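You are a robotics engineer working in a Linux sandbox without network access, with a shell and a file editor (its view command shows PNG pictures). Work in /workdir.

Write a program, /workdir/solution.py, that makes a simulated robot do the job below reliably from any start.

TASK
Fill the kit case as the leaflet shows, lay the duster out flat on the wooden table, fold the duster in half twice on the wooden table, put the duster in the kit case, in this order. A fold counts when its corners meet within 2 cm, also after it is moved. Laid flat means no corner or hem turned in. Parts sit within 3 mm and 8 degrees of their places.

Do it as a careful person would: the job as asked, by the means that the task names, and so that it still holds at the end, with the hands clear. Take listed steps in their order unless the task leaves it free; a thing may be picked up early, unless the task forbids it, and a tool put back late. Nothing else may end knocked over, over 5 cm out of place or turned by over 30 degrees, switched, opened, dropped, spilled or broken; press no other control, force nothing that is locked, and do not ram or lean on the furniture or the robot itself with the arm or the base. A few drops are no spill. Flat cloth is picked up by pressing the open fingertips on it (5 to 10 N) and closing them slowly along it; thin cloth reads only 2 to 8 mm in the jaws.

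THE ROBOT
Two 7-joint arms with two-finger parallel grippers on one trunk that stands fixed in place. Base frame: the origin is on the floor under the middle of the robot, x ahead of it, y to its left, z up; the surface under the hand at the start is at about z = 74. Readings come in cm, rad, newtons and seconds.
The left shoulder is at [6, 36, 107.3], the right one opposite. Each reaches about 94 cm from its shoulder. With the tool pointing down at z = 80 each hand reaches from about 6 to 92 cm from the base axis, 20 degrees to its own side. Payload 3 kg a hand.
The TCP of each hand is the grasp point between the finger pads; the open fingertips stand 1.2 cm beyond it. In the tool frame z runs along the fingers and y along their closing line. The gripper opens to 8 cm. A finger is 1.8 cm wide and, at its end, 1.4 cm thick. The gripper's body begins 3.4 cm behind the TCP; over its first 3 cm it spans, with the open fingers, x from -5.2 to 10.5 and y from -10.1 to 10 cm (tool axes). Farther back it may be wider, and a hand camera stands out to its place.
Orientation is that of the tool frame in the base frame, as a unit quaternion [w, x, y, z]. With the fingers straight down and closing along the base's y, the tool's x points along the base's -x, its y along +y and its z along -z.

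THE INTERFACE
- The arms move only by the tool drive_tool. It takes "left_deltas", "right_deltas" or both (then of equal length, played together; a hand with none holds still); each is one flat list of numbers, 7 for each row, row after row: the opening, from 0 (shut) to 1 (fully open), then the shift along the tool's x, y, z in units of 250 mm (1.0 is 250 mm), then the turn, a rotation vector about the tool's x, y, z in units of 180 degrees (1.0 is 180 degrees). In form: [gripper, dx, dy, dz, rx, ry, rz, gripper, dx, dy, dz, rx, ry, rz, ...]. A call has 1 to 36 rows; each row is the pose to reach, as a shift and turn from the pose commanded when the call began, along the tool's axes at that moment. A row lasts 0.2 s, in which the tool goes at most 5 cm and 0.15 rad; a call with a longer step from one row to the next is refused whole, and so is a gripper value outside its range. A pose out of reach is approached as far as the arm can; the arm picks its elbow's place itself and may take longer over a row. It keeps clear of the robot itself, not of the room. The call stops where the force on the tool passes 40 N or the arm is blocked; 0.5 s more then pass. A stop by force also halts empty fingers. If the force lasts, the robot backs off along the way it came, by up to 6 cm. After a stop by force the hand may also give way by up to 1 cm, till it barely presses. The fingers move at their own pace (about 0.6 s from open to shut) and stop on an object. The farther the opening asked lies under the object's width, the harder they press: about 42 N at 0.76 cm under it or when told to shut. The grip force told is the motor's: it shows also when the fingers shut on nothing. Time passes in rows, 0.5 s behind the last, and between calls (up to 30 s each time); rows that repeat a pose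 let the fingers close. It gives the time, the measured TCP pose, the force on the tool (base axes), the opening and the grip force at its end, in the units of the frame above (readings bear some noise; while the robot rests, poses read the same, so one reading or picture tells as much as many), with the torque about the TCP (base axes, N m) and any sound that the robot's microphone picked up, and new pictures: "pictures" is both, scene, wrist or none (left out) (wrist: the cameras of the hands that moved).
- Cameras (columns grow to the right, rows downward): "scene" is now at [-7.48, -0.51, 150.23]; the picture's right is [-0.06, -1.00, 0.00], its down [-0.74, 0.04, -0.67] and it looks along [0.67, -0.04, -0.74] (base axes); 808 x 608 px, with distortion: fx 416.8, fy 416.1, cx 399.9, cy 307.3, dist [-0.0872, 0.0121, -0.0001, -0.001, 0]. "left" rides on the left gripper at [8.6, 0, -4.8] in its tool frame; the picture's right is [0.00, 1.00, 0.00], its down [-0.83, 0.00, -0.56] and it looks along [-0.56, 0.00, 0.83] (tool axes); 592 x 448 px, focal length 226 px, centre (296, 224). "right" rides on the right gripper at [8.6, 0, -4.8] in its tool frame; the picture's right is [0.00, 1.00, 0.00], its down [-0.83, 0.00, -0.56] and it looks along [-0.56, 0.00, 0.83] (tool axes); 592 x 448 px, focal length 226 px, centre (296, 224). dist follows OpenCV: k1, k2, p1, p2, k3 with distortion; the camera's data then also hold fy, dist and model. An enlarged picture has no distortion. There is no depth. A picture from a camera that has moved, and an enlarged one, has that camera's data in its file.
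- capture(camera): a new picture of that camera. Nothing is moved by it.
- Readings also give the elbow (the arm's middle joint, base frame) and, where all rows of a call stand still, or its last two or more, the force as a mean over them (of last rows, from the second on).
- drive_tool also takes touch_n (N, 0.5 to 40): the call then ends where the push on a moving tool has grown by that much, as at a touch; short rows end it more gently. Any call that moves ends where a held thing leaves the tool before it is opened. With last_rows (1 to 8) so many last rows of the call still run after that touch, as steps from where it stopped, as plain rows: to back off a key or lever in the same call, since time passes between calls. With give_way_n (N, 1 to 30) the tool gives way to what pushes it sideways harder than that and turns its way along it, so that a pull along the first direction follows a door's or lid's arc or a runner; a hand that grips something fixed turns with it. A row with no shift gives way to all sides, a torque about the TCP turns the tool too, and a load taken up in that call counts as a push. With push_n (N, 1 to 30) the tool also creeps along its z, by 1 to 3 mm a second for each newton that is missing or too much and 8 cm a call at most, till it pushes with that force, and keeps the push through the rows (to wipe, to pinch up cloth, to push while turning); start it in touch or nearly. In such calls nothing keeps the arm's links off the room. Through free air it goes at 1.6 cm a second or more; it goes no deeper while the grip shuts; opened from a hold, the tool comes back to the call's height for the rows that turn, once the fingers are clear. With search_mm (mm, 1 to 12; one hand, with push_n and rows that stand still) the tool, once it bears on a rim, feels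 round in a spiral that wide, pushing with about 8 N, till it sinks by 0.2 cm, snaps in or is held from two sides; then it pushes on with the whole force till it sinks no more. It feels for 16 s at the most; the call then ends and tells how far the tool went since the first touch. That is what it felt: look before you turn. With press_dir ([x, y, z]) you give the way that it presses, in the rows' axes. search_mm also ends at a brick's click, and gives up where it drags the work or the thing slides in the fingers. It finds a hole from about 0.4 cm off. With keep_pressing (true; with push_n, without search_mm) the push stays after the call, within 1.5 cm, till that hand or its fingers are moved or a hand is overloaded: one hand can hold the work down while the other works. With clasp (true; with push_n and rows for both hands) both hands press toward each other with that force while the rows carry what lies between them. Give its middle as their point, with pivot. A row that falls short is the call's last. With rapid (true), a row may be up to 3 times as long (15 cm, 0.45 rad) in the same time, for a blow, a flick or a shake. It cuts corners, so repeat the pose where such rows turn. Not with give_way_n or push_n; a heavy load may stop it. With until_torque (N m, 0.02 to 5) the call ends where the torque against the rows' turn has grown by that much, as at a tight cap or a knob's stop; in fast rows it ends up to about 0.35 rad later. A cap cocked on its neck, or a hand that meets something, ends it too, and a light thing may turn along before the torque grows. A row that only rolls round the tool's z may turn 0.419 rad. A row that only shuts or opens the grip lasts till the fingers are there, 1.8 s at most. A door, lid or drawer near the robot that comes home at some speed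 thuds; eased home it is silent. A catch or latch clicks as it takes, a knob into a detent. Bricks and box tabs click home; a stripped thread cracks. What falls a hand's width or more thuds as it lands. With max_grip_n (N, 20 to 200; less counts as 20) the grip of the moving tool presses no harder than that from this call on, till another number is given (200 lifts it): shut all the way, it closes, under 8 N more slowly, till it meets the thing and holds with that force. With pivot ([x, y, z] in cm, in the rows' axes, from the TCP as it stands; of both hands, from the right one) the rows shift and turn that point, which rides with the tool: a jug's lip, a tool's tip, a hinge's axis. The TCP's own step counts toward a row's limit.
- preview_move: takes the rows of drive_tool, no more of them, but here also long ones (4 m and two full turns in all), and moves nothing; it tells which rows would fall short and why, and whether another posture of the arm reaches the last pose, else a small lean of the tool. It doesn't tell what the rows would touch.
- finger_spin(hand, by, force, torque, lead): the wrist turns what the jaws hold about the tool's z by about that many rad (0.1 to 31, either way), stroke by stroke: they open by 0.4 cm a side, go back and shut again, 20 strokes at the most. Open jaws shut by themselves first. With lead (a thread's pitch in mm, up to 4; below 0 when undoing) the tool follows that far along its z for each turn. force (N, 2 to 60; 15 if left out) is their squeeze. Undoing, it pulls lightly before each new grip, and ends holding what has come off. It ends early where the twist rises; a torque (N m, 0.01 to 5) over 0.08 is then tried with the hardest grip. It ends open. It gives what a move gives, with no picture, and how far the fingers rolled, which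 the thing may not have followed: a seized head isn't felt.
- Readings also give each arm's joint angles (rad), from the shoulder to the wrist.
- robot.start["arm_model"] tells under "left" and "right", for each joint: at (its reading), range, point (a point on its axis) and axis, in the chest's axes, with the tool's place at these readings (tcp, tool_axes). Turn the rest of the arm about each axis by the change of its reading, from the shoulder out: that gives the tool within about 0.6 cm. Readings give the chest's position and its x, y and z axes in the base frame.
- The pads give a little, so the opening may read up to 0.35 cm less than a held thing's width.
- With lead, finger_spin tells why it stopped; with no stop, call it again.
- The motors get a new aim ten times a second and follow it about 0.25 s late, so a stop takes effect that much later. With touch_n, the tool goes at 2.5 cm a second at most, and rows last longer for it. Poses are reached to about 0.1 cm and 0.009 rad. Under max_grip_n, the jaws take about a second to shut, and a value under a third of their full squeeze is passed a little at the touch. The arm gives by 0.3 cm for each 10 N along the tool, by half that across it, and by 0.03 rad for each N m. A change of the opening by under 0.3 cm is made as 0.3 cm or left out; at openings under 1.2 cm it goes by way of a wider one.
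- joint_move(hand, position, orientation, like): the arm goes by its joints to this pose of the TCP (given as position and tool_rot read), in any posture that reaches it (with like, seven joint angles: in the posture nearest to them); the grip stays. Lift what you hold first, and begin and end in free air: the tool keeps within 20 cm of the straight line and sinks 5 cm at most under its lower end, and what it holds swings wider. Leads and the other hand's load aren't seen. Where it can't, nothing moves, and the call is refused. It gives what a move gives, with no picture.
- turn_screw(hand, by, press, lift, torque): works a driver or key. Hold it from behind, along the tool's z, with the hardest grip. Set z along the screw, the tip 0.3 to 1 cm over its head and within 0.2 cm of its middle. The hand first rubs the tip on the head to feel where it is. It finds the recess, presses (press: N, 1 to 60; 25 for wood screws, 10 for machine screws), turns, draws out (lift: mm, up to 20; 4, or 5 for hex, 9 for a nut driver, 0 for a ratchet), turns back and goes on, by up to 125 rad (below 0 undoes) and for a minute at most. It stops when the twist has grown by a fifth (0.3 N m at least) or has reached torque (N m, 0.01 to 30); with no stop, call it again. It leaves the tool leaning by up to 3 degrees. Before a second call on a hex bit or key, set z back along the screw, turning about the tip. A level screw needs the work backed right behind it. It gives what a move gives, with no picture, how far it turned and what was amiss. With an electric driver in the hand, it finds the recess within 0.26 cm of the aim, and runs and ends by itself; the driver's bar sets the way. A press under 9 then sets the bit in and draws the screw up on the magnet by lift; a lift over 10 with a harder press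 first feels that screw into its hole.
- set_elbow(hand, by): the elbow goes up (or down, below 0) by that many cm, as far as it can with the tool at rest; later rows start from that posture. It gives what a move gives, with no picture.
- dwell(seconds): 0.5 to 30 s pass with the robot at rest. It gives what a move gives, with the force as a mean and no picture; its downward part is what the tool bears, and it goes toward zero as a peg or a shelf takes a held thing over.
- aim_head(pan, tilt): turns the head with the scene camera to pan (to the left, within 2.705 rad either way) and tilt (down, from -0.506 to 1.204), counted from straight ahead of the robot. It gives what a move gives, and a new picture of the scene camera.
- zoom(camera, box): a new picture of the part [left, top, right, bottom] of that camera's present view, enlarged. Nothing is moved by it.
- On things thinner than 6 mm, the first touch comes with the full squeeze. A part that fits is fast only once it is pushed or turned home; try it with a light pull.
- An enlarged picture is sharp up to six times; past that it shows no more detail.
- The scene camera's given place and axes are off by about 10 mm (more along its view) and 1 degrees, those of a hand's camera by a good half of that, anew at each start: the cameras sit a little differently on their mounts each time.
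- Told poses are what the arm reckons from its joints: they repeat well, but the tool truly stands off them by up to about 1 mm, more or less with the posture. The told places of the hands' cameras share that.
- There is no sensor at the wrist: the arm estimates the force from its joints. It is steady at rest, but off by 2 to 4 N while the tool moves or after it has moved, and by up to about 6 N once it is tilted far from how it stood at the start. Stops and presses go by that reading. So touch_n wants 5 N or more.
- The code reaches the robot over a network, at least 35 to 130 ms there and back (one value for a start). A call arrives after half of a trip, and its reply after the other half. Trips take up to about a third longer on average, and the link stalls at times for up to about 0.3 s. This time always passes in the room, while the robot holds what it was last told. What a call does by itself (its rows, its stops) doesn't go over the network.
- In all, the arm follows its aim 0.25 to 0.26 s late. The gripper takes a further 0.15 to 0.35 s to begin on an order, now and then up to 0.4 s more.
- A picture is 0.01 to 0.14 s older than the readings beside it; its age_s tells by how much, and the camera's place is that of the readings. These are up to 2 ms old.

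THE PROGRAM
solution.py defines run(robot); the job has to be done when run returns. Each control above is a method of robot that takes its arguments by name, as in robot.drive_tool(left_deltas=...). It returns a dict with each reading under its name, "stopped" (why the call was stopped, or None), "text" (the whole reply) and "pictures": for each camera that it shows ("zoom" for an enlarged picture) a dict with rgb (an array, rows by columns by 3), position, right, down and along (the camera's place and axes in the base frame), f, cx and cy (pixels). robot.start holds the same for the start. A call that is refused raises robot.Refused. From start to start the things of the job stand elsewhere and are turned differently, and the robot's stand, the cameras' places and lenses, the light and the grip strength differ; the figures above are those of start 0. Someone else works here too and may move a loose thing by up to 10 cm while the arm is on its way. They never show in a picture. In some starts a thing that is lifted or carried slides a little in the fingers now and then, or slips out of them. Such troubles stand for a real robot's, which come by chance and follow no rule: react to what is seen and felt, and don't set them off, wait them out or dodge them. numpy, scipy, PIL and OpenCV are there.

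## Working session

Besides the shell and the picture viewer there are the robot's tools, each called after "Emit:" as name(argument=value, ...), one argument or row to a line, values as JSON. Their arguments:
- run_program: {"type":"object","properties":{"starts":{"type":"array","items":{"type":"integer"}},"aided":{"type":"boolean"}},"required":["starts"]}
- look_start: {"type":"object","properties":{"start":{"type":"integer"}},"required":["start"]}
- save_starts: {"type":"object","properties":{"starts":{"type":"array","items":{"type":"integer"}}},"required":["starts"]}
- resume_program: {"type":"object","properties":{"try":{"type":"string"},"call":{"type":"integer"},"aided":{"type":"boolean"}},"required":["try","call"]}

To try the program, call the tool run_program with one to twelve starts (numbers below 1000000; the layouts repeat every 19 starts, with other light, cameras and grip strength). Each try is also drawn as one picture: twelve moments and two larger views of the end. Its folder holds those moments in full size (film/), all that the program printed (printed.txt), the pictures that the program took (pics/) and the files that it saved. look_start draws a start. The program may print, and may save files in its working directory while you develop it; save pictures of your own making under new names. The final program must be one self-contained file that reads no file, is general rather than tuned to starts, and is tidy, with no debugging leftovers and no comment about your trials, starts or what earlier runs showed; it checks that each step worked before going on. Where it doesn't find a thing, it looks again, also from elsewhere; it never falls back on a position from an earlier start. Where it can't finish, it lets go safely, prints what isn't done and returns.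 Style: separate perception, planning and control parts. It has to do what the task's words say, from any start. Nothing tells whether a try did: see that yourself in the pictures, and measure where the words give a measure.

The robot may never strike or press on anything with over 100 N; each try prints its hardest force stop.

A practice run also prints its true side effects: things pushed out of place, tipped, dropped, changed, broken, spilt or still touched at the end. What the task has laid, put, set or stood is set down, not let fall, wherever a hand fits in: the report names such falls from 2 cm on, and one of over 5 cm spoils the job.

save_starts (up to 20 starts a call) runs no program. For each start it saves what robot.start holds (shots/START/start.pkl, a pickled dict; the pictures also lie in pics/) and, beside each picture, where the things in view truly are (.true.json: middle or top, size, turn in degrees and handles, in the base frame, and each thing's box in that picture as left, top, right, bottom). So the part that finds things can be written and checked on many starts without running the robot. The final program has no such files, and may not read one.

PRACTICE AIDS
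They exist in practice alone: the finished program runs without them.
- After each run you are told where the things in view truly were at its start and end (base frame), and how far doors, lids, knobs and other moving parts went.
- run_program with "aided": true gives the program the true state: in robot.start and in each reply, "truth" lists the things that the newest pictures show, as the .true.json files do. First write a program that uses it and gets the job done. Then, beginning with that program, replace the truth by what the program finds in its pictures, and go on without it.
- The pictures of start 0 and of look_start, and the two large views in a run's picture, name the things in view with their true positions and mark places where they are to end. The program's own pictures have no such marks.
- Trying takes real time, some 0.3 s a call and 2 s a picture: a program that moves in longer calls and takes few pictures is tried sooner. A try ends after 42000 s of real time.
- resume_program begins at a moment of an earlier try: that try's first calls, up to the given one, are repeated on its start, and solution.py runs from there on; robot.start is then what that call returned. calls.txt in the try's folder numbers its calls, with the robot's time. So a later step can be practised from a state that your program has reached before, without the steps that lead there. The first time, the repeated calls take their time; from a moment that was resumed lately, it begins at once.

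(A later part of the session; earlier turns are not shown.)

```bash
cd /workdir && cat dev/spy.py dev/work.py dev/d5.py dev/build.sh dev/kit.py; cat dev/seq.py
```

```text
# ---------------------------------------------------------------- development harness
import pickle, os, traceback
LOG = open('log.txt', 'a')
def log(*a):
    print(*a, file=LOG); LOG.flush()
np.set_printoptions(precision=2, suppress=True, linewidth=220)
TRUTH = {}
class Spy:
    def __init__(s, robot):
        s.robot = robot; s.start = robot.start; s.Refused = robot.Refused; s.n = 0; s.time = 0; s.note(robot.start)
    def note(s, rep):
        for t in rep.get('truth') or []:
            TRUTH[t['name'] + ('_top' if 'top' in t else '')] = t
    def __getattr__(s, name):
        def call(**k):
            try: rep = getattr(s.robot, name)(**k)
            except s.Refused as e: log('   REFUSED', name, str(e)[:200]); raise
            s.n += 1; s.note(rep); s.time = rep.get('time', s.time)
            if name == 'preview_move' and 'fall short' in rep['text']: log('   PREVIEW', rep['text'][:260].replace('\n', ' '))
            if name == 'drive_tool':
                H = [h for h in HANDS if h + '_deltas' in k]
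                opt = {a: b for a, b in k.items() if not a.endswith('_deltas') and a != 'pictures'}
                extra = [l for l in rep['text'].split('\n') if 'short' in l or 'heard' in l or 'sound' in l or 'search' in l or 'first touch' in l]
                log(f"   #{s.n} t={rep['time']} r{len(k[H[0] + '_deltas']) // 7}", opt or '', ' | '.join(
                    f"{h[0]} {np.array(rep[h + '_position'])} a={Pose.read(rep, h).angles.round().astype(int)} F={np.array(rep[h + '_ft_force']).round().astype(int)} w={rep[h + '_gripper_width']} e={aside(rep, h)}" for h in H),
                    ('STOP ' + rep['stopped'][8:110]) if rep['stopped'] else '', *[e[:200] for e in extra])
            elif name in ('set_elbow', 'joint_move'): log(f"   #{s.n} t={rep['time']} {name}", k['hand'], aside(rep, k['hand']), rep['stopped'] or '')
            return rep
        return call
def aside(rep, h):
    n = perp(unit((Pose.read(rep, h).place([0, 0, -20.7]) - SHOULDER[h])[:2])); return round(float((rep[h + '_elbow'] - SHOULDER[h])[:2] @ n))

COUNT = [0]
def show_sheet(work, sheet, plan, tag):
    t = TRUTH.get('duster'); COUNT[0] += 1
    im = np.clip(plan.rgb[..., ::-1], 0, 255).astype(np.uint8)[::-1, ::-1].copy()
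    def px(p): return (int(im.shape[1] - 1 - (p[1] - plan.low[1]) / plan.cell), int(im.shape[0] - 1 - (p[0] - plan.low[0]) / plan.cell))
    if sheet.found:
        for tip in sheet.tips: cv2.circle(im, px(tip.place), 4, (0, 255, 0) if tip.crisp else (0, 255, 255), -1)
    if t:
        for k, p in enumerate(t['own_corners']):
            cv2.circle(im, px(p), 4, (0, 0, 255), 1); cv2.putText(im, str(k), px(p), 0, .5, (0, 0, 255), 1)
    c = px((work.table.front + 21, sheet.middle[1] if sheet.found else work.planner.lane)); R = int(26 / plan.cell)
    work.shown = (im, px, c, R, f'top_{COUNT[0]:02d}_{tag}.jpg'); mark(work)
    log('LOOK', COUNT[0], tag, 't', work.arms.readings['time'], 'call', work.arms.robot.n, 'area', round(sheet.area), 'short', sheet.found and round(sheet.shortfall(), 1), t and (t['own_corners'], t['lies_open'], t['top_z']))
def mark(work, *poses):
    im, px, c, R, name = work.shown
    for p in poses: cv2.line(im, px(p.place([0, -2, 0])), px(p.place([0, 2, 0])), (0, 255, 0), 2)
    cv2.imwrite(name, cv2.getRectSubPix(im, (2 * R, 2 * R), (float(c[0]), float(c[1]))))
def keep(name, thing):
    pickle.dump(thing, open(name + '.pkl', 'wb'))
def raw(p): return dict(rgb=np.clip(p.rgb, 0, 255).astype(np.uint8), position=p.position, axes=p.axes, f=p.f, centre=p.centre)
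def mismatch():
    c = np.array(TRUTH['duster']['own_corners'])
    return np.array([[dist(a, b) for b in c] for a in c])[np.triu_indices(4, 1)].round(1)
def variant_rng(robot):
    return np.random.default_rng(int(robot.start['pictures']['scene']['rgb'][::37, ::41].astype(int).sum()))
class Logged(DusterWork):
    tag = 'x'
    def sheet_in(s, picture, z):
        s.pictures = getattr(s, 'pictures', [])[-1:] + [picture]
        return super().sheet_in(picture, z)
    def look(s, z=TABLE_Z + 0.2):
        sheet = super().look(z); t = s.table
        show_sheet(s, sheet, Plan(s.pictures[0], (t.front - 5, t.right), (t.back, t.left), 74.2, .125), s.tag)
        keep(f'look{COUNT[0]:02d}', dict(picture=raw(s.pictures[1]), truth=TRUTH.get('duster'), table=vars(s.table), tag=s.tag, case=(*s.place.case.middle, s.place.case.yaw), mount=s.eyes.mount))
        if s.tag.startswith('fold'): log('FOLDED', s.tag, sheet.sides().round(1), round(sheet.area), TRUTH.get('duster') and mismatch())
        else: log('  hems', [(round(float(c), 1), a.place.round(1).tolist(), b.place.round(1).tolist()) for c, a, b in sorted(hems(sheet, s.trailing), key=lambda h: h[0])[:3]])
        return sheet
    def pinch(s, pinches, more=0.0, in_turn=False):
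        mark(s, *[p.pose for p in pinches.values()]); ok = super().pinch(pinches, more, in_turn)
        log('PINCH' if ok else 'NOPINCH', s.tag, more, {h: s.arms.width(h) for h in pinches}, [(p.opening, p.push, p.pose.angles.round().astype(int).tolist(), round(wrist_bend(h, p.pose)), s.arms.readings[h + '_joint angles'][5]) for h, p in pinches.items()])
        return ok
    def drag_out(s, *a):
        s.tag = 'drag'; return super().drag_out(*a)
    def smooth(s, sheet):
        s.tag = 'smooth'; log('SMOOTH'); return super().smooth(sheet)
    def stroke(s, presses, shifts):
        mark(s, *[p.pose for p in presses.values()]); return super().stroke(presses, shifts)
    def spread(s, plan):
        s.tag = 'toward' if plan.way < 0 else 'away'; return super().spread(plan)
    def fold(s, plan, in_turn=False):
        s.tag = 'fold2' if in_turn else 'fold1'; log('PLAN', s.tag, plan and plan.centre); return super().fold(plan, in_turn)
    def stow(s, square):
        s.tag = 'stow'; return super().stow(square)
    def carry(s, steps, pace):
        ok = super().carry(steps, pace)
        if not ok: log('CARRYFAIL')
        return ok
def tray_look(work, tag):
    case = work.place.case; c = case.place(TRAY_MIDDLE)
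    work.place.go({'right': leaned_into_reach('right', Pose((c[0] - 2, c[1], 102), 0, 25))}, opening=8)
    pic = work.eyes.look('right'); pic = work.eyes.enlarge('right', pic, case.place(TRAY_MIDDLE + TRAY_HALF * np.array([[1, 1], [1, -1], [-1, 1], [-1, -1]]), 75), 2)
    keep('tray', dict(picture=raw(pic), truth=TRUTH.get('duster'), case=(*case.middle, case.yaw)))
    plan = Plan(pic, c[:2] - 13, c[:2] + 13, 75, .0625); cv2.imwrite('top_99_tray.jpg', np.uint8(np.clip(plan.rgb[::-1, ::-1, ::-1], 0, 255)))
    if TRUTH.get('duster'): log('FOLDED tray', mismatch(), (np.array(TRUTH['duster']['own_corners']) - at(c, 74)).round(1).tolist(), TRUTH['duster']['top_z'])
class Trial(Logged):
    limit = 900; shots = 0
    def look(s, z=TABLE_Z + 0.2):
        if s.arms.readings['time'] > s.limit and not s.tag.startswith(('fold', 'stow')): raise Unfinished('time')
        return super().look(z)
    def fold(s, plan, in_turn=False):
        if in_turn and plan: plan.lean = int(s.rng.choice((36, 45, 54))); log('LEAN', plan.lean)
        return super().fold(plan, in_turn)
    def closeups(s, sheet, hand, tag, views, z):
        corner = at(sheet.quadrilateral()[2], z); out = []; s.place.make_room_for(hand)
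        for way, elevation, distance, pitch in views:
            eye = corner - at(heading(way), 0) * distance * np.cos(np.radians(elevation)) + UP * distance * np.sin(np.radians(elevation))
            pose = leaned_into_reach(hand, Pose((0, 0, 0), way, pitch).moved_to(eye - Pose((0, 0, 0), way, pitch).place([8.6, 0, -4.8])))
            if not s.place.go({hand: pose}, opening=8): log('NOVIEW', way, elevation); continue
            pic = s.eyes.look(hand); out.append(raw(s.eyes.enlarge(hand, pic, corner[None] + [1, -1, 0], 4.0)))
        s.shots += 1; keep(f'close{s.shots:02d}_{tag}', dict(pictures=out, truth=TRUTH['duster'], corner=corner, front=s.table.front, case=(*s.place.case.middle, s.place.case.yaw)))
        log('CLOSE', tag, s.shots, mismatch(), TRUTH['duster']['own_corners'], 'call', s.arms.robot.n); s.arms.rise([hand], 90)
    def scoop(s, plan):
        ok = super().scoop(plan); log('SCOOP', ok, s.arms.width('right')); return ok
def run(robot):
    robot = Spy(robot)
    try:
        place = Workplace(robot); place.survey(); log('SURVEY', robot.time); t = Trial(place); t.rng = variant_rng(robot); head = None
        while True:
            sheet = t.fold(t.lay_flat(head)); line = sheet and sheet.middle_line()
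            if line:
                sheet = t.fold(t.planner.second_fold(*line), in_turn=True) or t.look()
                if sheet.area < 340: t.closeups(sheet, 'left', 'table', ((-15, 45, 16, 0), (-75, 45, 16, 0), (-45, 20, 19, -10)), 74.5)
                if sheet.is_quarter():
                    sheet = t.stow(sheet); log('STOWED', t.planner.is_stowed(sheet), sheet.sides().round(1), round(sheet.area), mismatch())
                    if sheet.middle[1] < t.planner.case_side: t.closeups(sheet, 'right', 'tray', ((-15, 55, 17, 0), (-75, 55, 17, 0)), 75)
            t.tag = 'unfold'
            if robot.time > t.limit - 150: break
            head = t.unfold(sheet) if sheet and sheet.area < 650 else None
        print('done')
    except Unfinished as e: print('unfinished', e)
    except Exception: log(traceback.format_exc()); print('crashed')
#!/bin/bash
# build.sh tail.py... : the program's parts plus the harness and an experiment
cd /workdir; cat src/*.py dev/spy.py "$@" > solution.py; python3 -m py_compile solution.py && wc -l solution.py
NAMES = dict(bottle='contact fluid bottle', tube='swab tube', tin='polish tin', brush='dust brush', cartridge='cleaning cartridge')
SHOTS = []
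def told(kind):
    t = TRUTH.get(NAMES[kind.name]); return t and (t['centre'], t['yaw'], t['tilt'])
def off(part):
    t = TRUTH.get(NAMES[part.kind.name]); return t and ((part.middle - t['centre']).round(2).tolist(), t['tilt'], 0 if part.kind.round else round(wrap(bearing(part.axes[:, 0]) - t['yaw'], 180), 1))
def shot(tag, kind, picture, arms, **more):
    SHOTS.append(dict(tag=tag, kind=kind and kind.name, picture=raw(picture), pose=(arms.pose('right').position, arms.pose('right').axes), width=arms.width('right'), truth=copy.deepcopy(TRUTH), call=arms.robot.n, **more))
class LoggedPlace(Workplace):
    def case_views(s):
        for p in super().case_views(): shot('over', None, p, s.arms); yield p
    def remeasure_case(s, picture, empty):
        ok = super().remeasure_case(picture, empty); t = TRUTH.get('kit case'); log('CASE', ok, s.case.middle, round(s.case.yaw, 1), t and (t['centre'], t['yaw'] + 90)); return ok
    def hop(s, goal, opening=None):
        ok = super().hop(goal, opening)
        if not ok: log('HOPFAIL', goal.position, goal.angles, s.arms.stopped)
        return ok
class LoggedKit(KitWork):
    def find_parts(s, thorough):
        n = len(SHOTS); super().find_parts(thorough); log('PARTS', len(SHOTS) - n, 'views', 't', s.arms.readings['time'], 'call', s.arms.robot.n, {k.name: (p.foot[:2].round(1).tolist(), round(p.tilt), off(p)) for k, p in s.loose.items()})
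    def look_closely(s, expected):
        pic = s.eyes.enlarge("right", s.eyes.look("right"), expected.corners(), 1.5); part, match = find_near(pic, expected)
        shot('close', expected.kind, pic, s.arms, expect=(expected.foot, expected.axes)); log('CLOSE', expected.kind.name, round(match, 2), 'moved', (part.foot - expected.foot).round(2), 'err', off(part)); return part, match
    def aim(s, plan):
        log('PLAN', plan and (plan.part.kind.name, plan.grasp.position.round(1).tolist(), plan.grasp.angles.round().tolist(), plan.part.bring(plan.grasp, plan.goal).angles.round().tolist(), plan.in_socket)); return super().aim(plan)
    def snap(s, tag):
        if not s.grip: return
        h = s.held(); shot(tag, h.kind, s.eyes.look('right'), s.arms, expect=(h.foot, h.axes)); log(tag.upper(), h.kind.name, s.arms.width('right'), off(h))
    def take(s, plan):
        ok = super().take(plan); log('TAKE', ok, plan.part.kind.name, s.arms.width('right'), round(plan.width, 2)); TRUTH and s.snap('lifted'); return ok
    def hover(s, goal):
        ok = super().hover(goal); TRUTH and s.snap('held'); return ok
    def lower(s, goal, floor):
        super().lower(goal, floor); log('DOWN', goal.kind.name, (s.held().foot - goal.foot).round(2), s.arms.force('right'))
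    def push(s, force, **o):
        super().push(force, **o); log('PUSH', force, o, s.held().foot.round(2) if s.grip else s.arms.pose('right').position, s.arms.force('right'))
    def insert(s, goal):
        ok = super().insert(goal); log('INSERT', ok, goal.kind.name, s.place.case.socket(goal.kind.name)[:2], told(goal.kind)); return ok
    def set_aside(s):
        log('ASIDE'); return super().set_aside()
def keep_shots(place):
    keep('shots', dict(shots=SHOTS, table=vars(place.table), case=(*place.case.middle, place.case.yaw), mount=place.eyes.mount))
import glob,re,sys
for d in sorted(glob.glob(f'runs/{sys.argv[1]}_*'),key=lambda d:int(d.split('start')[1].split('_')[0])):
    out=[]
    for l in open(d+'/log.txt'):
        m=re.match(r'LOOK (\d+) (\S+) t (\S+) .* area (\d+) short (\S+)',l)
        if m: out.append({'toward':'t','away':'a','smooth':'s','drag':'D','fold1':'F','fold2':'G','stow':'S'}.get(m[2],'')+m[4]+(f'/{m[5]}' if int(m[4])>1055 else '')+(f'@{float(m[3]):.0f}' if m[2]=='fold1' else ''))
        elif l.startswith('CARRYFAIL'): out.append('CF')
        elif l.startswith('NOPINCH'): out.append('NP')
        elif l.startswith('LEAN'): out.append('L'+l.split()[1])
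        elif l.startswith('PINCH fold2'): out.append('('+','.join(re.findall(r"': ([\d.]+)",l))+')')
        elif l.startswith('SCOOP'): out.append('sc'+l.split()[2])
        elif l.startswith('CLOSE'): out.append('{'+l.split()[1][:2]+' %.1f}'%max(map(float,re.search(r'\[([^\]]*)\]',l)[1].split())))
        elif l.startswith('Traceback'): out.append('CRASH')
    print(d.split('start')[1]+':',' '.join(out))
```

```bash
cd /workdir && cat dev/t_trans.py dev/pairs.py dev/lab.py dev/setups.py dev/last.sh | cut -c1-260; cat dev/r7.py | cut -c1-240
```

```text
import sys,glob,re,ast,numpy as np
rows=[]
for run in sys.argv[1:]:
  for d in sorted(glob.glob(f'runs/{run}_*')):
    last=None;pos={};act=None
    for l in open(d+'/log.txt'):
        if l.startswith('LOOK'):
            m=re.search(r'LOOK (\d+) (\S+) t (\S+) .* area (\d+) short (\S+) (\(.*\))',l)
            if not m: last=None; continue
            c,op,top=ast.literal_eval(m[6]); cur=dict(n=int(m[1]),tag=m[2],t=float(m[3]),area=int(m[4]),short=float(m[5]),c=np.array(c),open=op)
            if last and act and cur['tag'] in('toward','away') and len(act)==2:
                D={h:np.linalg.norm(last['c'][:,:2]-act[h][:2],axis=1) for h in act}
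                k={h:D[h].argmin() for h in act}; adj=(k['l']-k['r'])%2==1
                rows.append((d[5:].replace('start',''),last['n'],cur['tag'],last['area'],max(D[h].min() for h in act),adj,cur['area'],cur['short'],cur['open'],cur['t']-last['t']))
            if last and cur['tag']=='smooth': rows.append((d[5:].replace('start',''),last['n'],'smooth',last['area'],0,True,cur['area'],cur['short'],cur['open'],cur['t']-last['t']))
            last=cur;act=None;pos={}
        elif 'push_n' in l or "'touch_n': 5" in l:
            for h,p in re.findall(r'\b([lr]) \[([^\]]*)\] a=',l): pos[h]=np.array(p.split(),float)
        elif l.startswith('PINCH'): act=dict(pos)
for tag in('toward','away','smooth'):
  for name,f in(('true hem',lambda r:r[4]<3.6 and r[5]),('near hem',lambda r:3.6<=r[4]<6 and r[5]),('other',lambda r:r[4]>=6 or not r[5])):
    R=[r for r in rows if r[2]==tag and f(r)]
    if R: print(tag,name,len(R),'dt',round(np.median([r[9] for r in R])),' '.join(f"{r[3]}>{r[6]}" for r in sorted(R,key=lambda r:r[6])))
import pickle; pickle.dump(rows,open('/tmp/trans.pkl','wb'))
import pickle,glob,sys,cv2,numpy as np
R=pickle.load(open('/tmp/trans.pkl','rb')); f=eval('lambda r:'+sys.argv[1]); S=int(sys.argv[2]); cols=int(sys.argv[3]); ims=[]
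for r in R:
    if f(r):
        run,st=r[0].split('_'); d=f'runs/{run}_start{st}'
        for k in(0,1):
            im=cv2.resize(cv2.imread(glob.glob(f'{d}/top_{r[1]+k:02d}_*')[0]),(S,S),interpolation=cv2.INTER_AREA)
            cv2.putText(im,f"{r[0]}/{r[1]+k} {r[6] if k else r[3]}",(3,S-5),0,.42,(255,255,255),1); ims.append(im)
print(len(ims)); ims=ims[:cols*(1200//S)]
while len(ims)%cols: ims.append(ims[0]*0)
cv2.imwrite('v/a.png',np.vstack([np.hstack(ims[k:k+cols]) for k in range(0,len(ims),cols)]))
class Lab:
    """Helpers for experiments resumed from an earlier run."""
    def __init__(s, robot, table, case, mount=None):
        s.robot = Spy(robot); s.n = 0
        s.place = Workplace(s.robot); s.arms = s.place.arms
        s.place.case = Case(*case); s.place.table = T = Table.__new__(Table); vars(T).update(table); T.leaflet = np.array(T.leaflet)
        s.work = DusterWork(s.place); s.planner = s.work.planner
        if mount: s.place.eyes.mount = {h: np.array(m) for h, m in mount.items()}
    def truth(s, tag):
        s.robot.capture(camera='scene'); t = TRUTH['duster']; log(tag, 'call', s.robot.n, t['own_corners'], mismatch().max(), t['top_z'], [s.arms.width(h) for h in HANDS]); return np.array(t['own_corners'])
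    def corners(s):
        """far right, far left, near left, near right"""
        s.robot.capture(camera='scene'); c = np.array(TRUTH['duster']['own_corners'])[:, :2]; m = c.mean(0)
        return np.array(sorted(c, key=lambda p: (bearing(p - m) + 90) % 360))
    def save(s, rgb, tag):
        s.n += 1; cv2.imwrite(f'top_{s.n:02d}_{tag}.jpg', cv2.resize(np.ascontiguousarray(rgb[..., ::-1]), (400, 300), interpolation=cv2.INTER_AREA))
    def snap(s, h, tag, box=(186, 200, 406, 366)):
        s.save(s.robot.zoom(camera=h, box=list(box))['pictures']['zoom']['rgb'], tag)
    def scene(s, point, tag, half=18, cam='scene'):
        pic = Picture.read(s.robot.capture(camera=cam)['pictures'][cam]); c = pic.project(point); r = half * pic.f / dist(pic.position, point)
        box = [int(v) for v in (max(c[0] - r * 1.33, 0), max(c[1] - r, 0), min(c[0] + r * 1.33, pic.size[0]), min(c[1] + r, pic.size[1]))]
        s.snap(cam, tag, box)
    def top(s, tag, xy, h='left', spots=()):
        a = s.arms; a.rise(HANDS, 88); o = HANDS[1 - HANDS.index(h)]
        s.place.go({o: Pose((40, SIDE[o] * 35, 108)), h: Pose((xy[0] - 2, xy[1], 106), 0, 25)}, opening=8)
        pic = Picture.read(s.robot.capture(camera=h)['pictures'][h])
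        plan = Plan(pic, (xy[0] - 16.5, xy[1] - 22), (xy[0] + 16.5, xy[1] + 22), 74.3, .11)
        im = np.uint8(np.clip(plan.rgb, 0, 255))[::-1, ::-1].copy()
        for p in TRUTH['duster']['own_corners']: cv2.circle(im, (int(im.shape[1] - 1 - (p[1] - plan.low[1]) / .11), int(im.shape[0] - 1 - (p[0] - plan.low[0]) / .11)), 3, (255, 0, 0), 1)
        s.save(im, tag); log('TOP', tag, TRUTH['duster']['own_corners'], mismatch(), TRUTH['duster']['top_z'])
        for p in spots:
            c = pic.project(at(p, 74.5)); s.snap(h, tag + 'z', [int(v) for v in (c[0] - 48, c[1] - 36, c[0] + 48, c[1] + 36)])
        return Sheet(plan, 0.2)
def mismatch():
    c = np.array(TRUTH['duster']['own_corners'])
    return np.array([[dist(a, b) for b in c] for a in c])[np.triu_indices(4, 1)].round(1)
START6 = (dict(front=40.0, back=109.9, right=-58.3, left=55.4, leaflet=[[82.2, -31.9], [83.2, 10.1]]), (60.0, -29.0, 0.0))
def run(robot):
    lab = Lab(robot, *SETUP)
    try: experiment(lab, lab.arms)
    except Exception: log(traceback.format_exc()); print('crashed')
def next_variant(variants):
    try:
        n = int(open('/workdir/dev/counter').read()); open('/workdir/dev/counter', 'w').write(str(n + 1))
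    except Exception as e:
        log('no counter', e); n = int.from_bytes(os.urandom(2), 'big')
    v = variants[n % len(variants)]; log('VARIANT', n, v); return v
SETUPS = {3: ({'front': 40.0, 'back': 109.9, 'left': 55.4, 'right': -58.45, 'leaflet': [[77.44, -18.44], [86.18, 22.65]]}, [59.93, -29.0, -0.32], {'left': [0.04672, 0.77828, 0.54155, 0.00987, 0.00328, -0.00229], 'right': [-0.25366, -0.39019, -0.95862, 0.00114,
#!/bin/bash
# montage and log of the newest run: last.sh cols width
cd /workdir; d=$(ls -d runs/* | tail -1); echo $d; grep -vE "^   #" $d/log.txt | cut -c1-230; grep -E "STOP|short" $d/log.txt | cut -c1-260 | head; python3 dev/mont.py v/a.png ${1:-4} ${2:-300} $d/top_*.jpg
def experiment(L, a):
    for way, s, endz, turnin, op in ((-1, 2.5, 75.4, 0, 8), (1, 2.0, 75.4, 25, 7), (-1, 2.0, 76.0, 0, 7)):
        C = L.corners()[:, :2]; m = C.mean(0); two = C[np.argsort(-way * C[:, 0])[:2]]; two = two[np.argsort(-two[:, 1])]
        P = {}
        for h, c in zip(HANDS, two):
            inward = unit(m - c); P[h] = Pose(at(c + inward * s, PINCH_Z - .2), bearing(inward) + (180 if way > 0 else 0))
        L.grasp(P, op, 0, 6, tag='g', snaps=False)
        pair = Pair({h: a.pose(h) for h in HANDS}); tz = PINCH_Z + 31.5; lane = 5.0
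        first, last = (40 + 41, 40 + 4) if way < 0 else (36, 40 + 35)
        hang = np.array([40 + (8 if way > 0 else 24), lane])
        a.move(as_paths(pair.swing(hang, tz + 2.5, pair.span)), step=3.5)
        a.move(pair.poses(hang, tz + 2.5, pair.span + 8), step=0.5, touch_n=6)
        span = dist(a.pose('left').position, a.pose('right').position); log('span', pair.span, span); span = min(span - .5, pair.span + .3)
        for h in HANDS: pair.angles[h][0] -= SIDE[h] * turnin
        steps = [pair.poses((x, lane), z, span) for x, z in ((first, tz + 2.5), (first, tz + 2), (first + way * .5, tz), *np.linspace((first + way * 3.5, tz - 2), (last - way * 1.5, PINCH_Z + 1.5), 4), (last, endz))]
        a.move(as_paths(steps), step=2); L.snap('right', 'down')
        a.jaws(HANDS, 7, 4); L.snap('right', 'open'); a.rise(HANDS, 82, step=2.5)
        a.move({'left': Pose((55, lane, 116), 0, 20), 'right': Pose((44, -36, 110))}, opening=8)
        plan = Plan(Picture.read(L.robot.capture(camera='left')['pictures']['left']), (39, lane - 26), (78, lane + 26), 74.2, .125); sh = Sheet(plan)
        L.save(np.uint8(plan.rgb)[::-1, ::-1], 'flat'); log('FLAT', round(sh.area), round(shortfall(sh), 2), TRUTH['duster']['own_corners'], mismatch(), TRUTH['duster']['top_z'])
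```

```bash
cd /workdir && python3 dev/seq.py 067 | cut -c1-420; sed -n 1,204p src/g_room.py
```

```text
0: 218 D327 t413 a308 a297 D405 t463 a929 t983 s1091/2.0 s1100/2.0 CF a259 D319 t453 a847 a914 t914 a925 a985 s1041 s1046 a877
1: 212 D299 t567 D322 t703 a850 t849 a939 a985 s1075/1.3 s1071/1.2 a957 CF a247 D427 t444 a965 a1025 s1086/0.7 F552@809 L54 (0.37,0.44) G296 {ta 4.1}
2: 223 D328 t436 a420 t743 a838 a967 t832 t638 t682 D481 t592 a730 t773 NP a773 a924 a856 a967 a989 s1095/0.3 F556@935 L45 (0.44,0.31) G303 {ta 3.5}
3: 222 D479 t451 a431 a672 a666 a785 a793 t675 a839 t843 a782 a900 t943 a892 t623 a995 s1099/0.3 F557@809 L36 (0.52,0.38) G287 {ta 12.5} S282 S279 sc0.36 S199
4: 243 D330 t537 a867 a911 NP a918 a797 a881 t933 t695 t801 D329 t470 t768 a970 t905 a1018 s1018 a923 a898 NP a897 a919
5: 201 D515 t358 a725 a1031 s1088/0.4 F558@271 L54 (0.36,0.27) G285 {ta 1.3} S273 sc0.42 S279 {tr 1.5} D187 D304 t384 a360 t425 t431 D325 t420 a480 a479 D387
6: 236 D454 t440 a863 NP a863 a779 a785 D405 t575 a810 a995 s1091/0.4 F555@503 L45 (0.42,0.38) G280 {ta 1.3} S273 sc0.42 S271 {tr 1.3} D370 t211 D380 t325 a366 t360 D315
7: 252 D377 t398 a1024 s1095/0.5 F560@237 L54 (0.4,0.33) G303 {ta 3.9} D489 t490 a654 a583 NP a510 D317 t408 a975 s1077/0.8 s1084/0.9 a943 a908 a820 a814
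8: 245 D363 t690 a1039 s1073/1.3 s1059/2.0 a944 NP a944 a903 NP a879 NP a878 t1036 a1053 s1105/0.3 F534@512 L54 (0.38,0.67) G291 {ta 5.8} D337 t489 a868 a1029 s1096/0.8 s1104/0.4 F555@825 L45 (0.45,1.25) (0.38) G309 {ta 4.4}
9: 224 D450 t303 a358 a346 D428 t447 D463 t550 a910 a991 s1073/1.0 s1084/1.0 a948 a933 a887 NP a885 a902 NP a902 a891 CF a242 D322 t634 a999
10: 231 D367 t416 a735 t829 a867 NP a867 NP t867 D385 t510 a767 a1039 s1097/0.3 F556@511 L36 (0.4,0.32) G331 {ta 5.2} D313 t355 a568 a543 a510 t567 D289 t359
15: 235 D386 t451 t630 D368 t371 a688 t789 a822 a796 a801 D431 t497 NP a497 a796 a893 NP a893 a909 t943 a918 CF a431


# =====================================================================================
# Planning
# =====================================================================================
# A step is a dict that gives a pose for one hand or for both.

SHOULDER = {hand: np.array([6.0, 36.0 * SIDE[hand], 107.3]) for hand in HANDS}
WRIST_MIDDLE = {"left": -50.0, "right": 45.0}    # the middle of each wrist's range of yaw
FULL_OPENING = 8.0
SILL_DEPTH, SILL_HEIGHTS = 2.8, (99.4, 103.6)


def cheapest(choices):
    """The things of (cost, thing) pairs, the cheapest first."""
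    return [thing for _, thing in sorted(choices, key=lambda choice: choice[0])]


def box_points(low, high, spacing=1.2):
    """Points all over the faces of a box."""
    ticks = [np.linspace(a, b, int(np.ceil((b - a) / spacing)) + 1) for a, b in zip(low, high)]
    points = np.stack(np.meshgrid(*ticks), -1).reshape(-1, 3)
    return points[np.any((points == low) | (points == high), axis=1)]


HAND_BODY = np.vstack([
    box_points((-2.3, -10.2, -5.0), (2.3, 10.2, -3.4)),
    box_points((-3.2, -10.2, -10.2), (3.2, 10.2, -5.0)),
    box_points((-2.6, -10.2, -15.0), (2.6, 10.2, -10.2), 2.4),
    box_points((-5.2, -2.0, -8.6), (-2.0, 2.0, -4.4)),
    box_points((3.0, -1.7, -7.6), (11.0, 1.7, -3.4)),
    [[5 * np.cos(a), 5 * np.sin(a), z] for a in np.arange(0, 6.2, 0.4) for z in range(-26, -10, 3)]])
FINGER = np.vstack([box_points((-0.9, 0.0, -1.0), (0.9, 1.4, FINGERTIP), 0.5),
                    box_points((-1.05, 0.6, -3.4), (1.05, 2.5, -1.0), 0.6)])


def finger_points(opening):
    finger = FINGER + [0, opening / 2, 0]
    return np.vstack([finger, finger * [1, -1, 1]])


def resting(pose, opening, z):
    """The pose, raised or lowered so that the fingers reach down to z."""
    return pose.shifted(UP * (z - pose.place(finger_points(opening))[:, 2].min()))


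def wrist_turn(hand, pose):
    """The pose's yaw, counted from the middle of the wrist's range."""
    return wrap(pose.yaw - bearing(pose.position - SHOULDER[hand]) - WRIST_MIDDLE[hand])


def unwound(hand, pose):
    """The same pose, its yaw told as the wrist reaches it."""
    middle = bearing(pose.position - SHOULDER[hand]) + WRIST_MIDDLE[hand]
    return Pose(pose.position, middle + wrist_turn(hand, pose), *pose.angles[1:])


def arm_stretch(hand, pose):
    """The distance from the shoulder to the wrist: 20 with the arm folded, 72 with it straight."""
    x, y, z = (pose.place([0, 0, -20.7]) - SHOULDER[hand]) @ pose.axes
    return float(np.hypot(np.hypot(x, y) - 8.8, z))


def arm_joints(hand, pose):
    """The places of the elbow when it is up, of the wrist, and of the top of the hand."""
    shoulder, top = SHOULDER[hand], pose.place([0, 0, -20.7])
    inward = (shoulder - top) @ pose.axes
    wrist = top + pose.axes[:, :2] @ unit(inward[:2]) * 8.8
    way, length = unit(wrist - shoulder), min(dist(wrist, shoulder), 71.9)
    along = (32.7 ** 2 - 39.3 ** 2 + length ** 2) / (2 * length)
    elbow = shoulder + way * along + unit(UP - way * way[2]) * np.sqrt(max(32.7 ** 2 - along ** 2, 0))
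    return elbow, wrist, top


def wrist_bend(hand, pose):
    """The angle between the forearm and the fingers. Under 14 the wrist locks, and the arm moves roughly."""
    elbow, wrist, top = arm_joints(hand, pose)
    outward, fingers = at(unit((top - SHOULDER[hand])[:2]), 0), pose.axes[:, 2]
    steeper = np.subtract(*(bearing([-way[2], way @ outward]) for way in (wrist - elbow, fingers))) - 12.1
    return float(np.hypot(max(steeper, 0), np.degrees(np.arcsin(fingers @ np.cross(UP, outward)))))


def strain(hand, pose):
    """How awkward a pose is for the arm: 0 when it is easy, a few when it is barely possible."""
    return ((wrist_turn(hand, pose) / 140) ** 4 + max(arm_stretch(hand, pose) - 66, 0) / 3
            + max(19 - wrist_bend(hand, pose), 0) / 6)


def reaches(hand, pose):
    return 23 < arm_stretch(hand, pose) < 70.5 and abs(wrist_turn(hand, pose)) < 152


def pulled_into_reach(hand, pose):
    """The pose, shifted toward the shoulder as far as the arm needs."""
    back = at(unit((SHOULDER[hand] - pose.position)[:2]), 0)
    while arm_stretch(hand, pose) > 69 and dist(pose.position[:2], SHOULDER[hand][:2]) > 40:
        pose = pose.shifted(back)
    return pose


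def leaned_into_reach(hand, pose):
    """The pose, leaning toward the shoulder or away from it as little as the arm needs."""
    axis, rated = np.cross(UP, SHOULDER[hand] - pose.position), []
    for lean in sorted(range(-36, 37, 2), key=abs):
        leaned = pose.turned(axis, lean)
        beyond = max(abs(arm_stretch(hand, leaned) - 46.75) - 22.25, 0)
        if not beyond and wrist_bend(hand, leaned) > 15 and lean < 12:
            return leaned
        rated.append((beyond, leaned))
    return cheapest(rated)[0]


def interpolated(start, steps, length, turn):
    """Steps from `start` on that are at most `length` cm and `turn` degrees apart."""
    fine = []
    for step in steps:
        legs = {hand: (unwound(hand, start[hand]), unwound(hand, step.get(hand, start[hand])))
                for hand in start}
        count = 1 + int(max(max(dist(a.position, b.position) / length,
                                (0.3 * np.abs(a.angles - b.angles).sum()
                                 + 0.7 * dist(a.angles, b.angles)) / turn) for a, b in legs.values()))
        fine += [{hand: a.toward(b, (k + 1) / count) for hand, (a, b) in legs.items()}
                 for k in range(count)]
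        start = fine[-1]
    return fine


class Solid:
    """A convex obstacle, given by points on its faces and their outward normals."""

    def __init__(self, faces):
        self.normals = np.array([unit(normal) for _, normal in faces])
        self.offsets = np.array([point @ unit(normal) for point, normal in faces])

    @staticmethod
    def box(middle, half, axes):
        return Solid([(middle + sign * axes[:, k] * half[k], sign * axes[:, k])
                      for k in range(3) for sign in (-1, 1)])

    def distance(self, points):
        return float((points @ self.normals.T - self.offsets).max(1).min())


class Post:
    """An upright cylinder as an obstacle."""

    def __init__(self, place, radius, top):
        self.place, self.radius, self.top = np.array(place[:2], float), radius, top

    def distance(self, points):
        out = np.linalg.norm(points[:, :2] - self.place, axis=1) - self.radius
        return float(np.maximum(out, points[:, 2] - self.top).min())


def fixtures(table):
    """The leaflet, and the wall with its window sill that runs along the table's right edge."""
    right, left = (at(end, TABLE_Z) for end in table.leaflet)
    along = unit(left - right)
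    back = np.cross(along, UP)
    face = -back * np.cos(np.radians(LEAFLET_LEAN)) + UP * np.sin(np.radians(LEAFLET_LEAN))
    leaflet = Solid([(right, face), (right, -along), (left, along),
                     (right + back * LEAFLET_DEPTH, back), (right + UP * LEAFLET_HEIGHT, UP)])
    wall = Solid([(np.array([0, table.right, 0]), [0, 1, 0])])
    sill = Solid([(np.array([0, table.right + SILL_DEPTH, 0]), [0, 1, 0]),
                  (UP * SILL_HEIGHTS[0], -UP), (UP * SILL_HEIGHTS[1], UP)])
    return [leaflet, wall, sill]


def case_solids(case):
    """The case's three free walls and its rack."""
    (x, y), rim = CASE_HALF - 0.2, RIM_Z - TABLE_Z
    boxes = [((-x, 0), (0.3, y, rim)), ((0, y), (x, 0.3, rim)), ((0, -y), (x, 0.3, rim)),
             ((RACK_LOW + RACK_HIGH) / 2, (*(RACK_HIGH - RACK_LOW) / 2 + 0.4, RACK_Z - TABLE_Z))]
    return [Solid.box(case.place(middle, TABLE_Z), half, about(UP, case.yaw)) for middle, half in boxes]


def clearance(obstacles, pose, opening):
    """How near a hand comes to the obstacles, or its body to the table."""
    body = pose.place(HAND_BODY)
    points = np.vstack([body, pose.place(finger_points(opening))])
    return min([body[:, 2].min() - TABLE_Z] + [obstacle.distance(points) for obstacle in obstacles])


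def arm_line(hand, pose):
    """Points along the forearm and the wrist."""
    elbow, wrist, top = arm_joints(hand, pose)
    return np.vstack([np.linspace(elbow, wrist, 12), np.linspace(wrist, top, 3),
                      pose.place([[0, 0, z] for z in (-25, -15)])])


def arms_gap(step):
    """The room left between the two arms."""
    lines = [arm_line(hand, step[hand]) for hand in HANDS]
    left, right = (step[hand].place(HAND_BODY[::3]) for hand in HANDS)
    return float(min(spatial.distance.cdist(*lines).min() - 13,
                     spatial.distance.cdist(left, right).min() - 0.5,
                     spatial.distance.cdist(left, lines[1]).min() - 7,
                     spatial.distance.cdist(right, lines[0]).min() - 7))


def is_free(obstacles, step, opening=0.0):
    """Whether the hands reach a step, clear of the room and of each other."""
    return (all(reaches(hand, pose) and clearance(obstacles, pose, opening) > 0.5
                for hand, pose in step.items()) and (len(step) < 2 or arms_gap(step) > 1.0))
```

```bash
cd /workdir && python3 dev/t_trans.py 065 066 067 | cut -c1-900; python3 dev/pairs.py "r[2]=='toward' and r[4]<3.6 and r[5] and r[3]>700" 190 8
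```

```text
toward true hem 63 dt 45 397>313 380>325 271>369 304>384 360>425 425>431 440>474 513>478 892>623 832>638 638>682 630>683 683>687 483>690 933>695 599>702 537>726 420>743 470>768 688>789 784>795 695>801 537>803 869>820 735>829 967>832 839>843 850>863 375>881 970>905 820>907 791>910 883>912 914>914 933>921 844>921 1054>924 552>927 881>933 1106>939 962>942 955>942 909>943 900>943 675>945 917>948 912>955 857>962 485>977 1048>981 1051>982 929>983 1047>986 1046>987 1048>992 1051>996 1017>1003 702>1003 924>1010 652>1034 878>1036 1099>1051 951>1056
toward near hem 18 dt 45 261>365 289>423 479>434 427>444 480>462 329>470 488>478 431>497 510>567 793>675 702>714 792>721 759>747 730>773 910>829 939>880 1092>910 1094>977
toward other 86 dt 46 370>211 349>288 379>289 450>303 391>323 341>334 304>341 392>346 313>355 515>358 289>359 366>360 346>361 284>370 368>371 358>372 372>374 328>375 346>375 427>392 409>393 447>396 429>397 377>398 317>408 361>409 481>411 327>413 367>416 325>420 404>435 368>436 328>436 457>437 355>438 369>439 412>440 454>440 428>447 386>451 479>451 319>453 437>454 481>462 474>462 405>463 452>469 336>475 398>480 436>480 393>483 337>489 489>490 313>492 397>494 305>505 372>508 435>510 385>510 269>511 455>519 431>523 330>537 354>549 463>550 430>552 299>567 478>568 405>575 481>592 395>594 485>599 553>630 451>630 322>634 673>656 399>669 349>673 381>678 505>683 363>690 512>699 322>703 726>772 907>835 850>849
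away true hem 92 dt 48 289>140 891>242 957>247 1100>259 308>297 413>308 303>358 384>360 918>431 543>510 515>512 438>513 375>515 439>537 568>543 355>568 431>672 511>673 510>675 411>702 358>725 435>759 843>782 714>784 666>791 497>796 743>838 492>846 453>847 462>857 440>863 829>867 489>868 469>883 933>887 747>888 902>891 943>892 829>901 944>903 893>909 847>914 673>917 943>918 773>924 463>929 772>933 948>933 924>935 849>939 1084>943 494>951 568>951 444>965 838>967 856>967 768>970 948>980 925>985 939>985 1107>989 967>989 910>991 623>995 810>995 634>999 508>1000 1070>1001 1029>1017 905>1018 398>1024 887>1025 965>1025 549>1028 955>1029 1028>1030 881>1031 725>1031 721>1035 767>1039 690>1039 678>1051 910>1051 1036>1053 669>1055 927>1056 846>1062 942>1062 478>1065 475>1067 594>1067 921>1082
away near hem 47 dt 47 803>211 358>346 451>431 583>510 654>583 490>654 396>666 672>666 592>730 416>735 510>767 666>785 690>792 785>793 822>796 918>797 796>801 575>810 820>814 789>822 675>839 888>844 519>850 703>850 924>856 537>867 795>869 1046>877 903>879 797>881 409>887 796>893 782>900 885>902 550>910 911>918 897>919 1018>923 951>924 914>925 945>955 408>975 942>993 921>1016 868>1029 863>1030 523>1059
away other 21 dt 49 325>366 436>420 365>450 480>479 420>480 369>485 450>537 370>553 584>652 687>654 462>684 371>688 863>779 779>785 908>820 923>898 943>908 867>911 1059>944 1084>948 1071>957
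smooth true hem 73 dt 24 1018>1018 996>1029 987>1031 982>1032 981>1032 992>1035 986>1039 985>1041 1039>1046 1041>1046 980>1047 1032>1047 1032>1048 1031>1048 1030>1050 1050>1051 1047>1051 1029>1054 1035>1054 1073>1059 977>1060 1003>1062 1060>1070 1075>1071 977>1072 1039>1073 991>1073 985>1075 1001>1077 975>1077 1016>1078 1062>1083 1077>1084 1073>1084 1025>1086 1031>1088 989>1089 983>1091 995>1091 1067>1092 1000>1092 1010>1092 1072>1092 1034>1093 1051>1094 1078>1094 1055>1095 989>1095 1024>1095 1029>1096 1059>1097 1031>1097 1039>1097 1051>1098 1094>1099 1035>1099 995>1099 1056>1100 1025>1100 1091>1100 1092>1102 1051>1102 1030>1103 1096>1104 1003>1105 1062>1105 1053>1105 1105>1106 1056>1106 1065>1106 1105>1107 1062>1109 1082>1112
78
```

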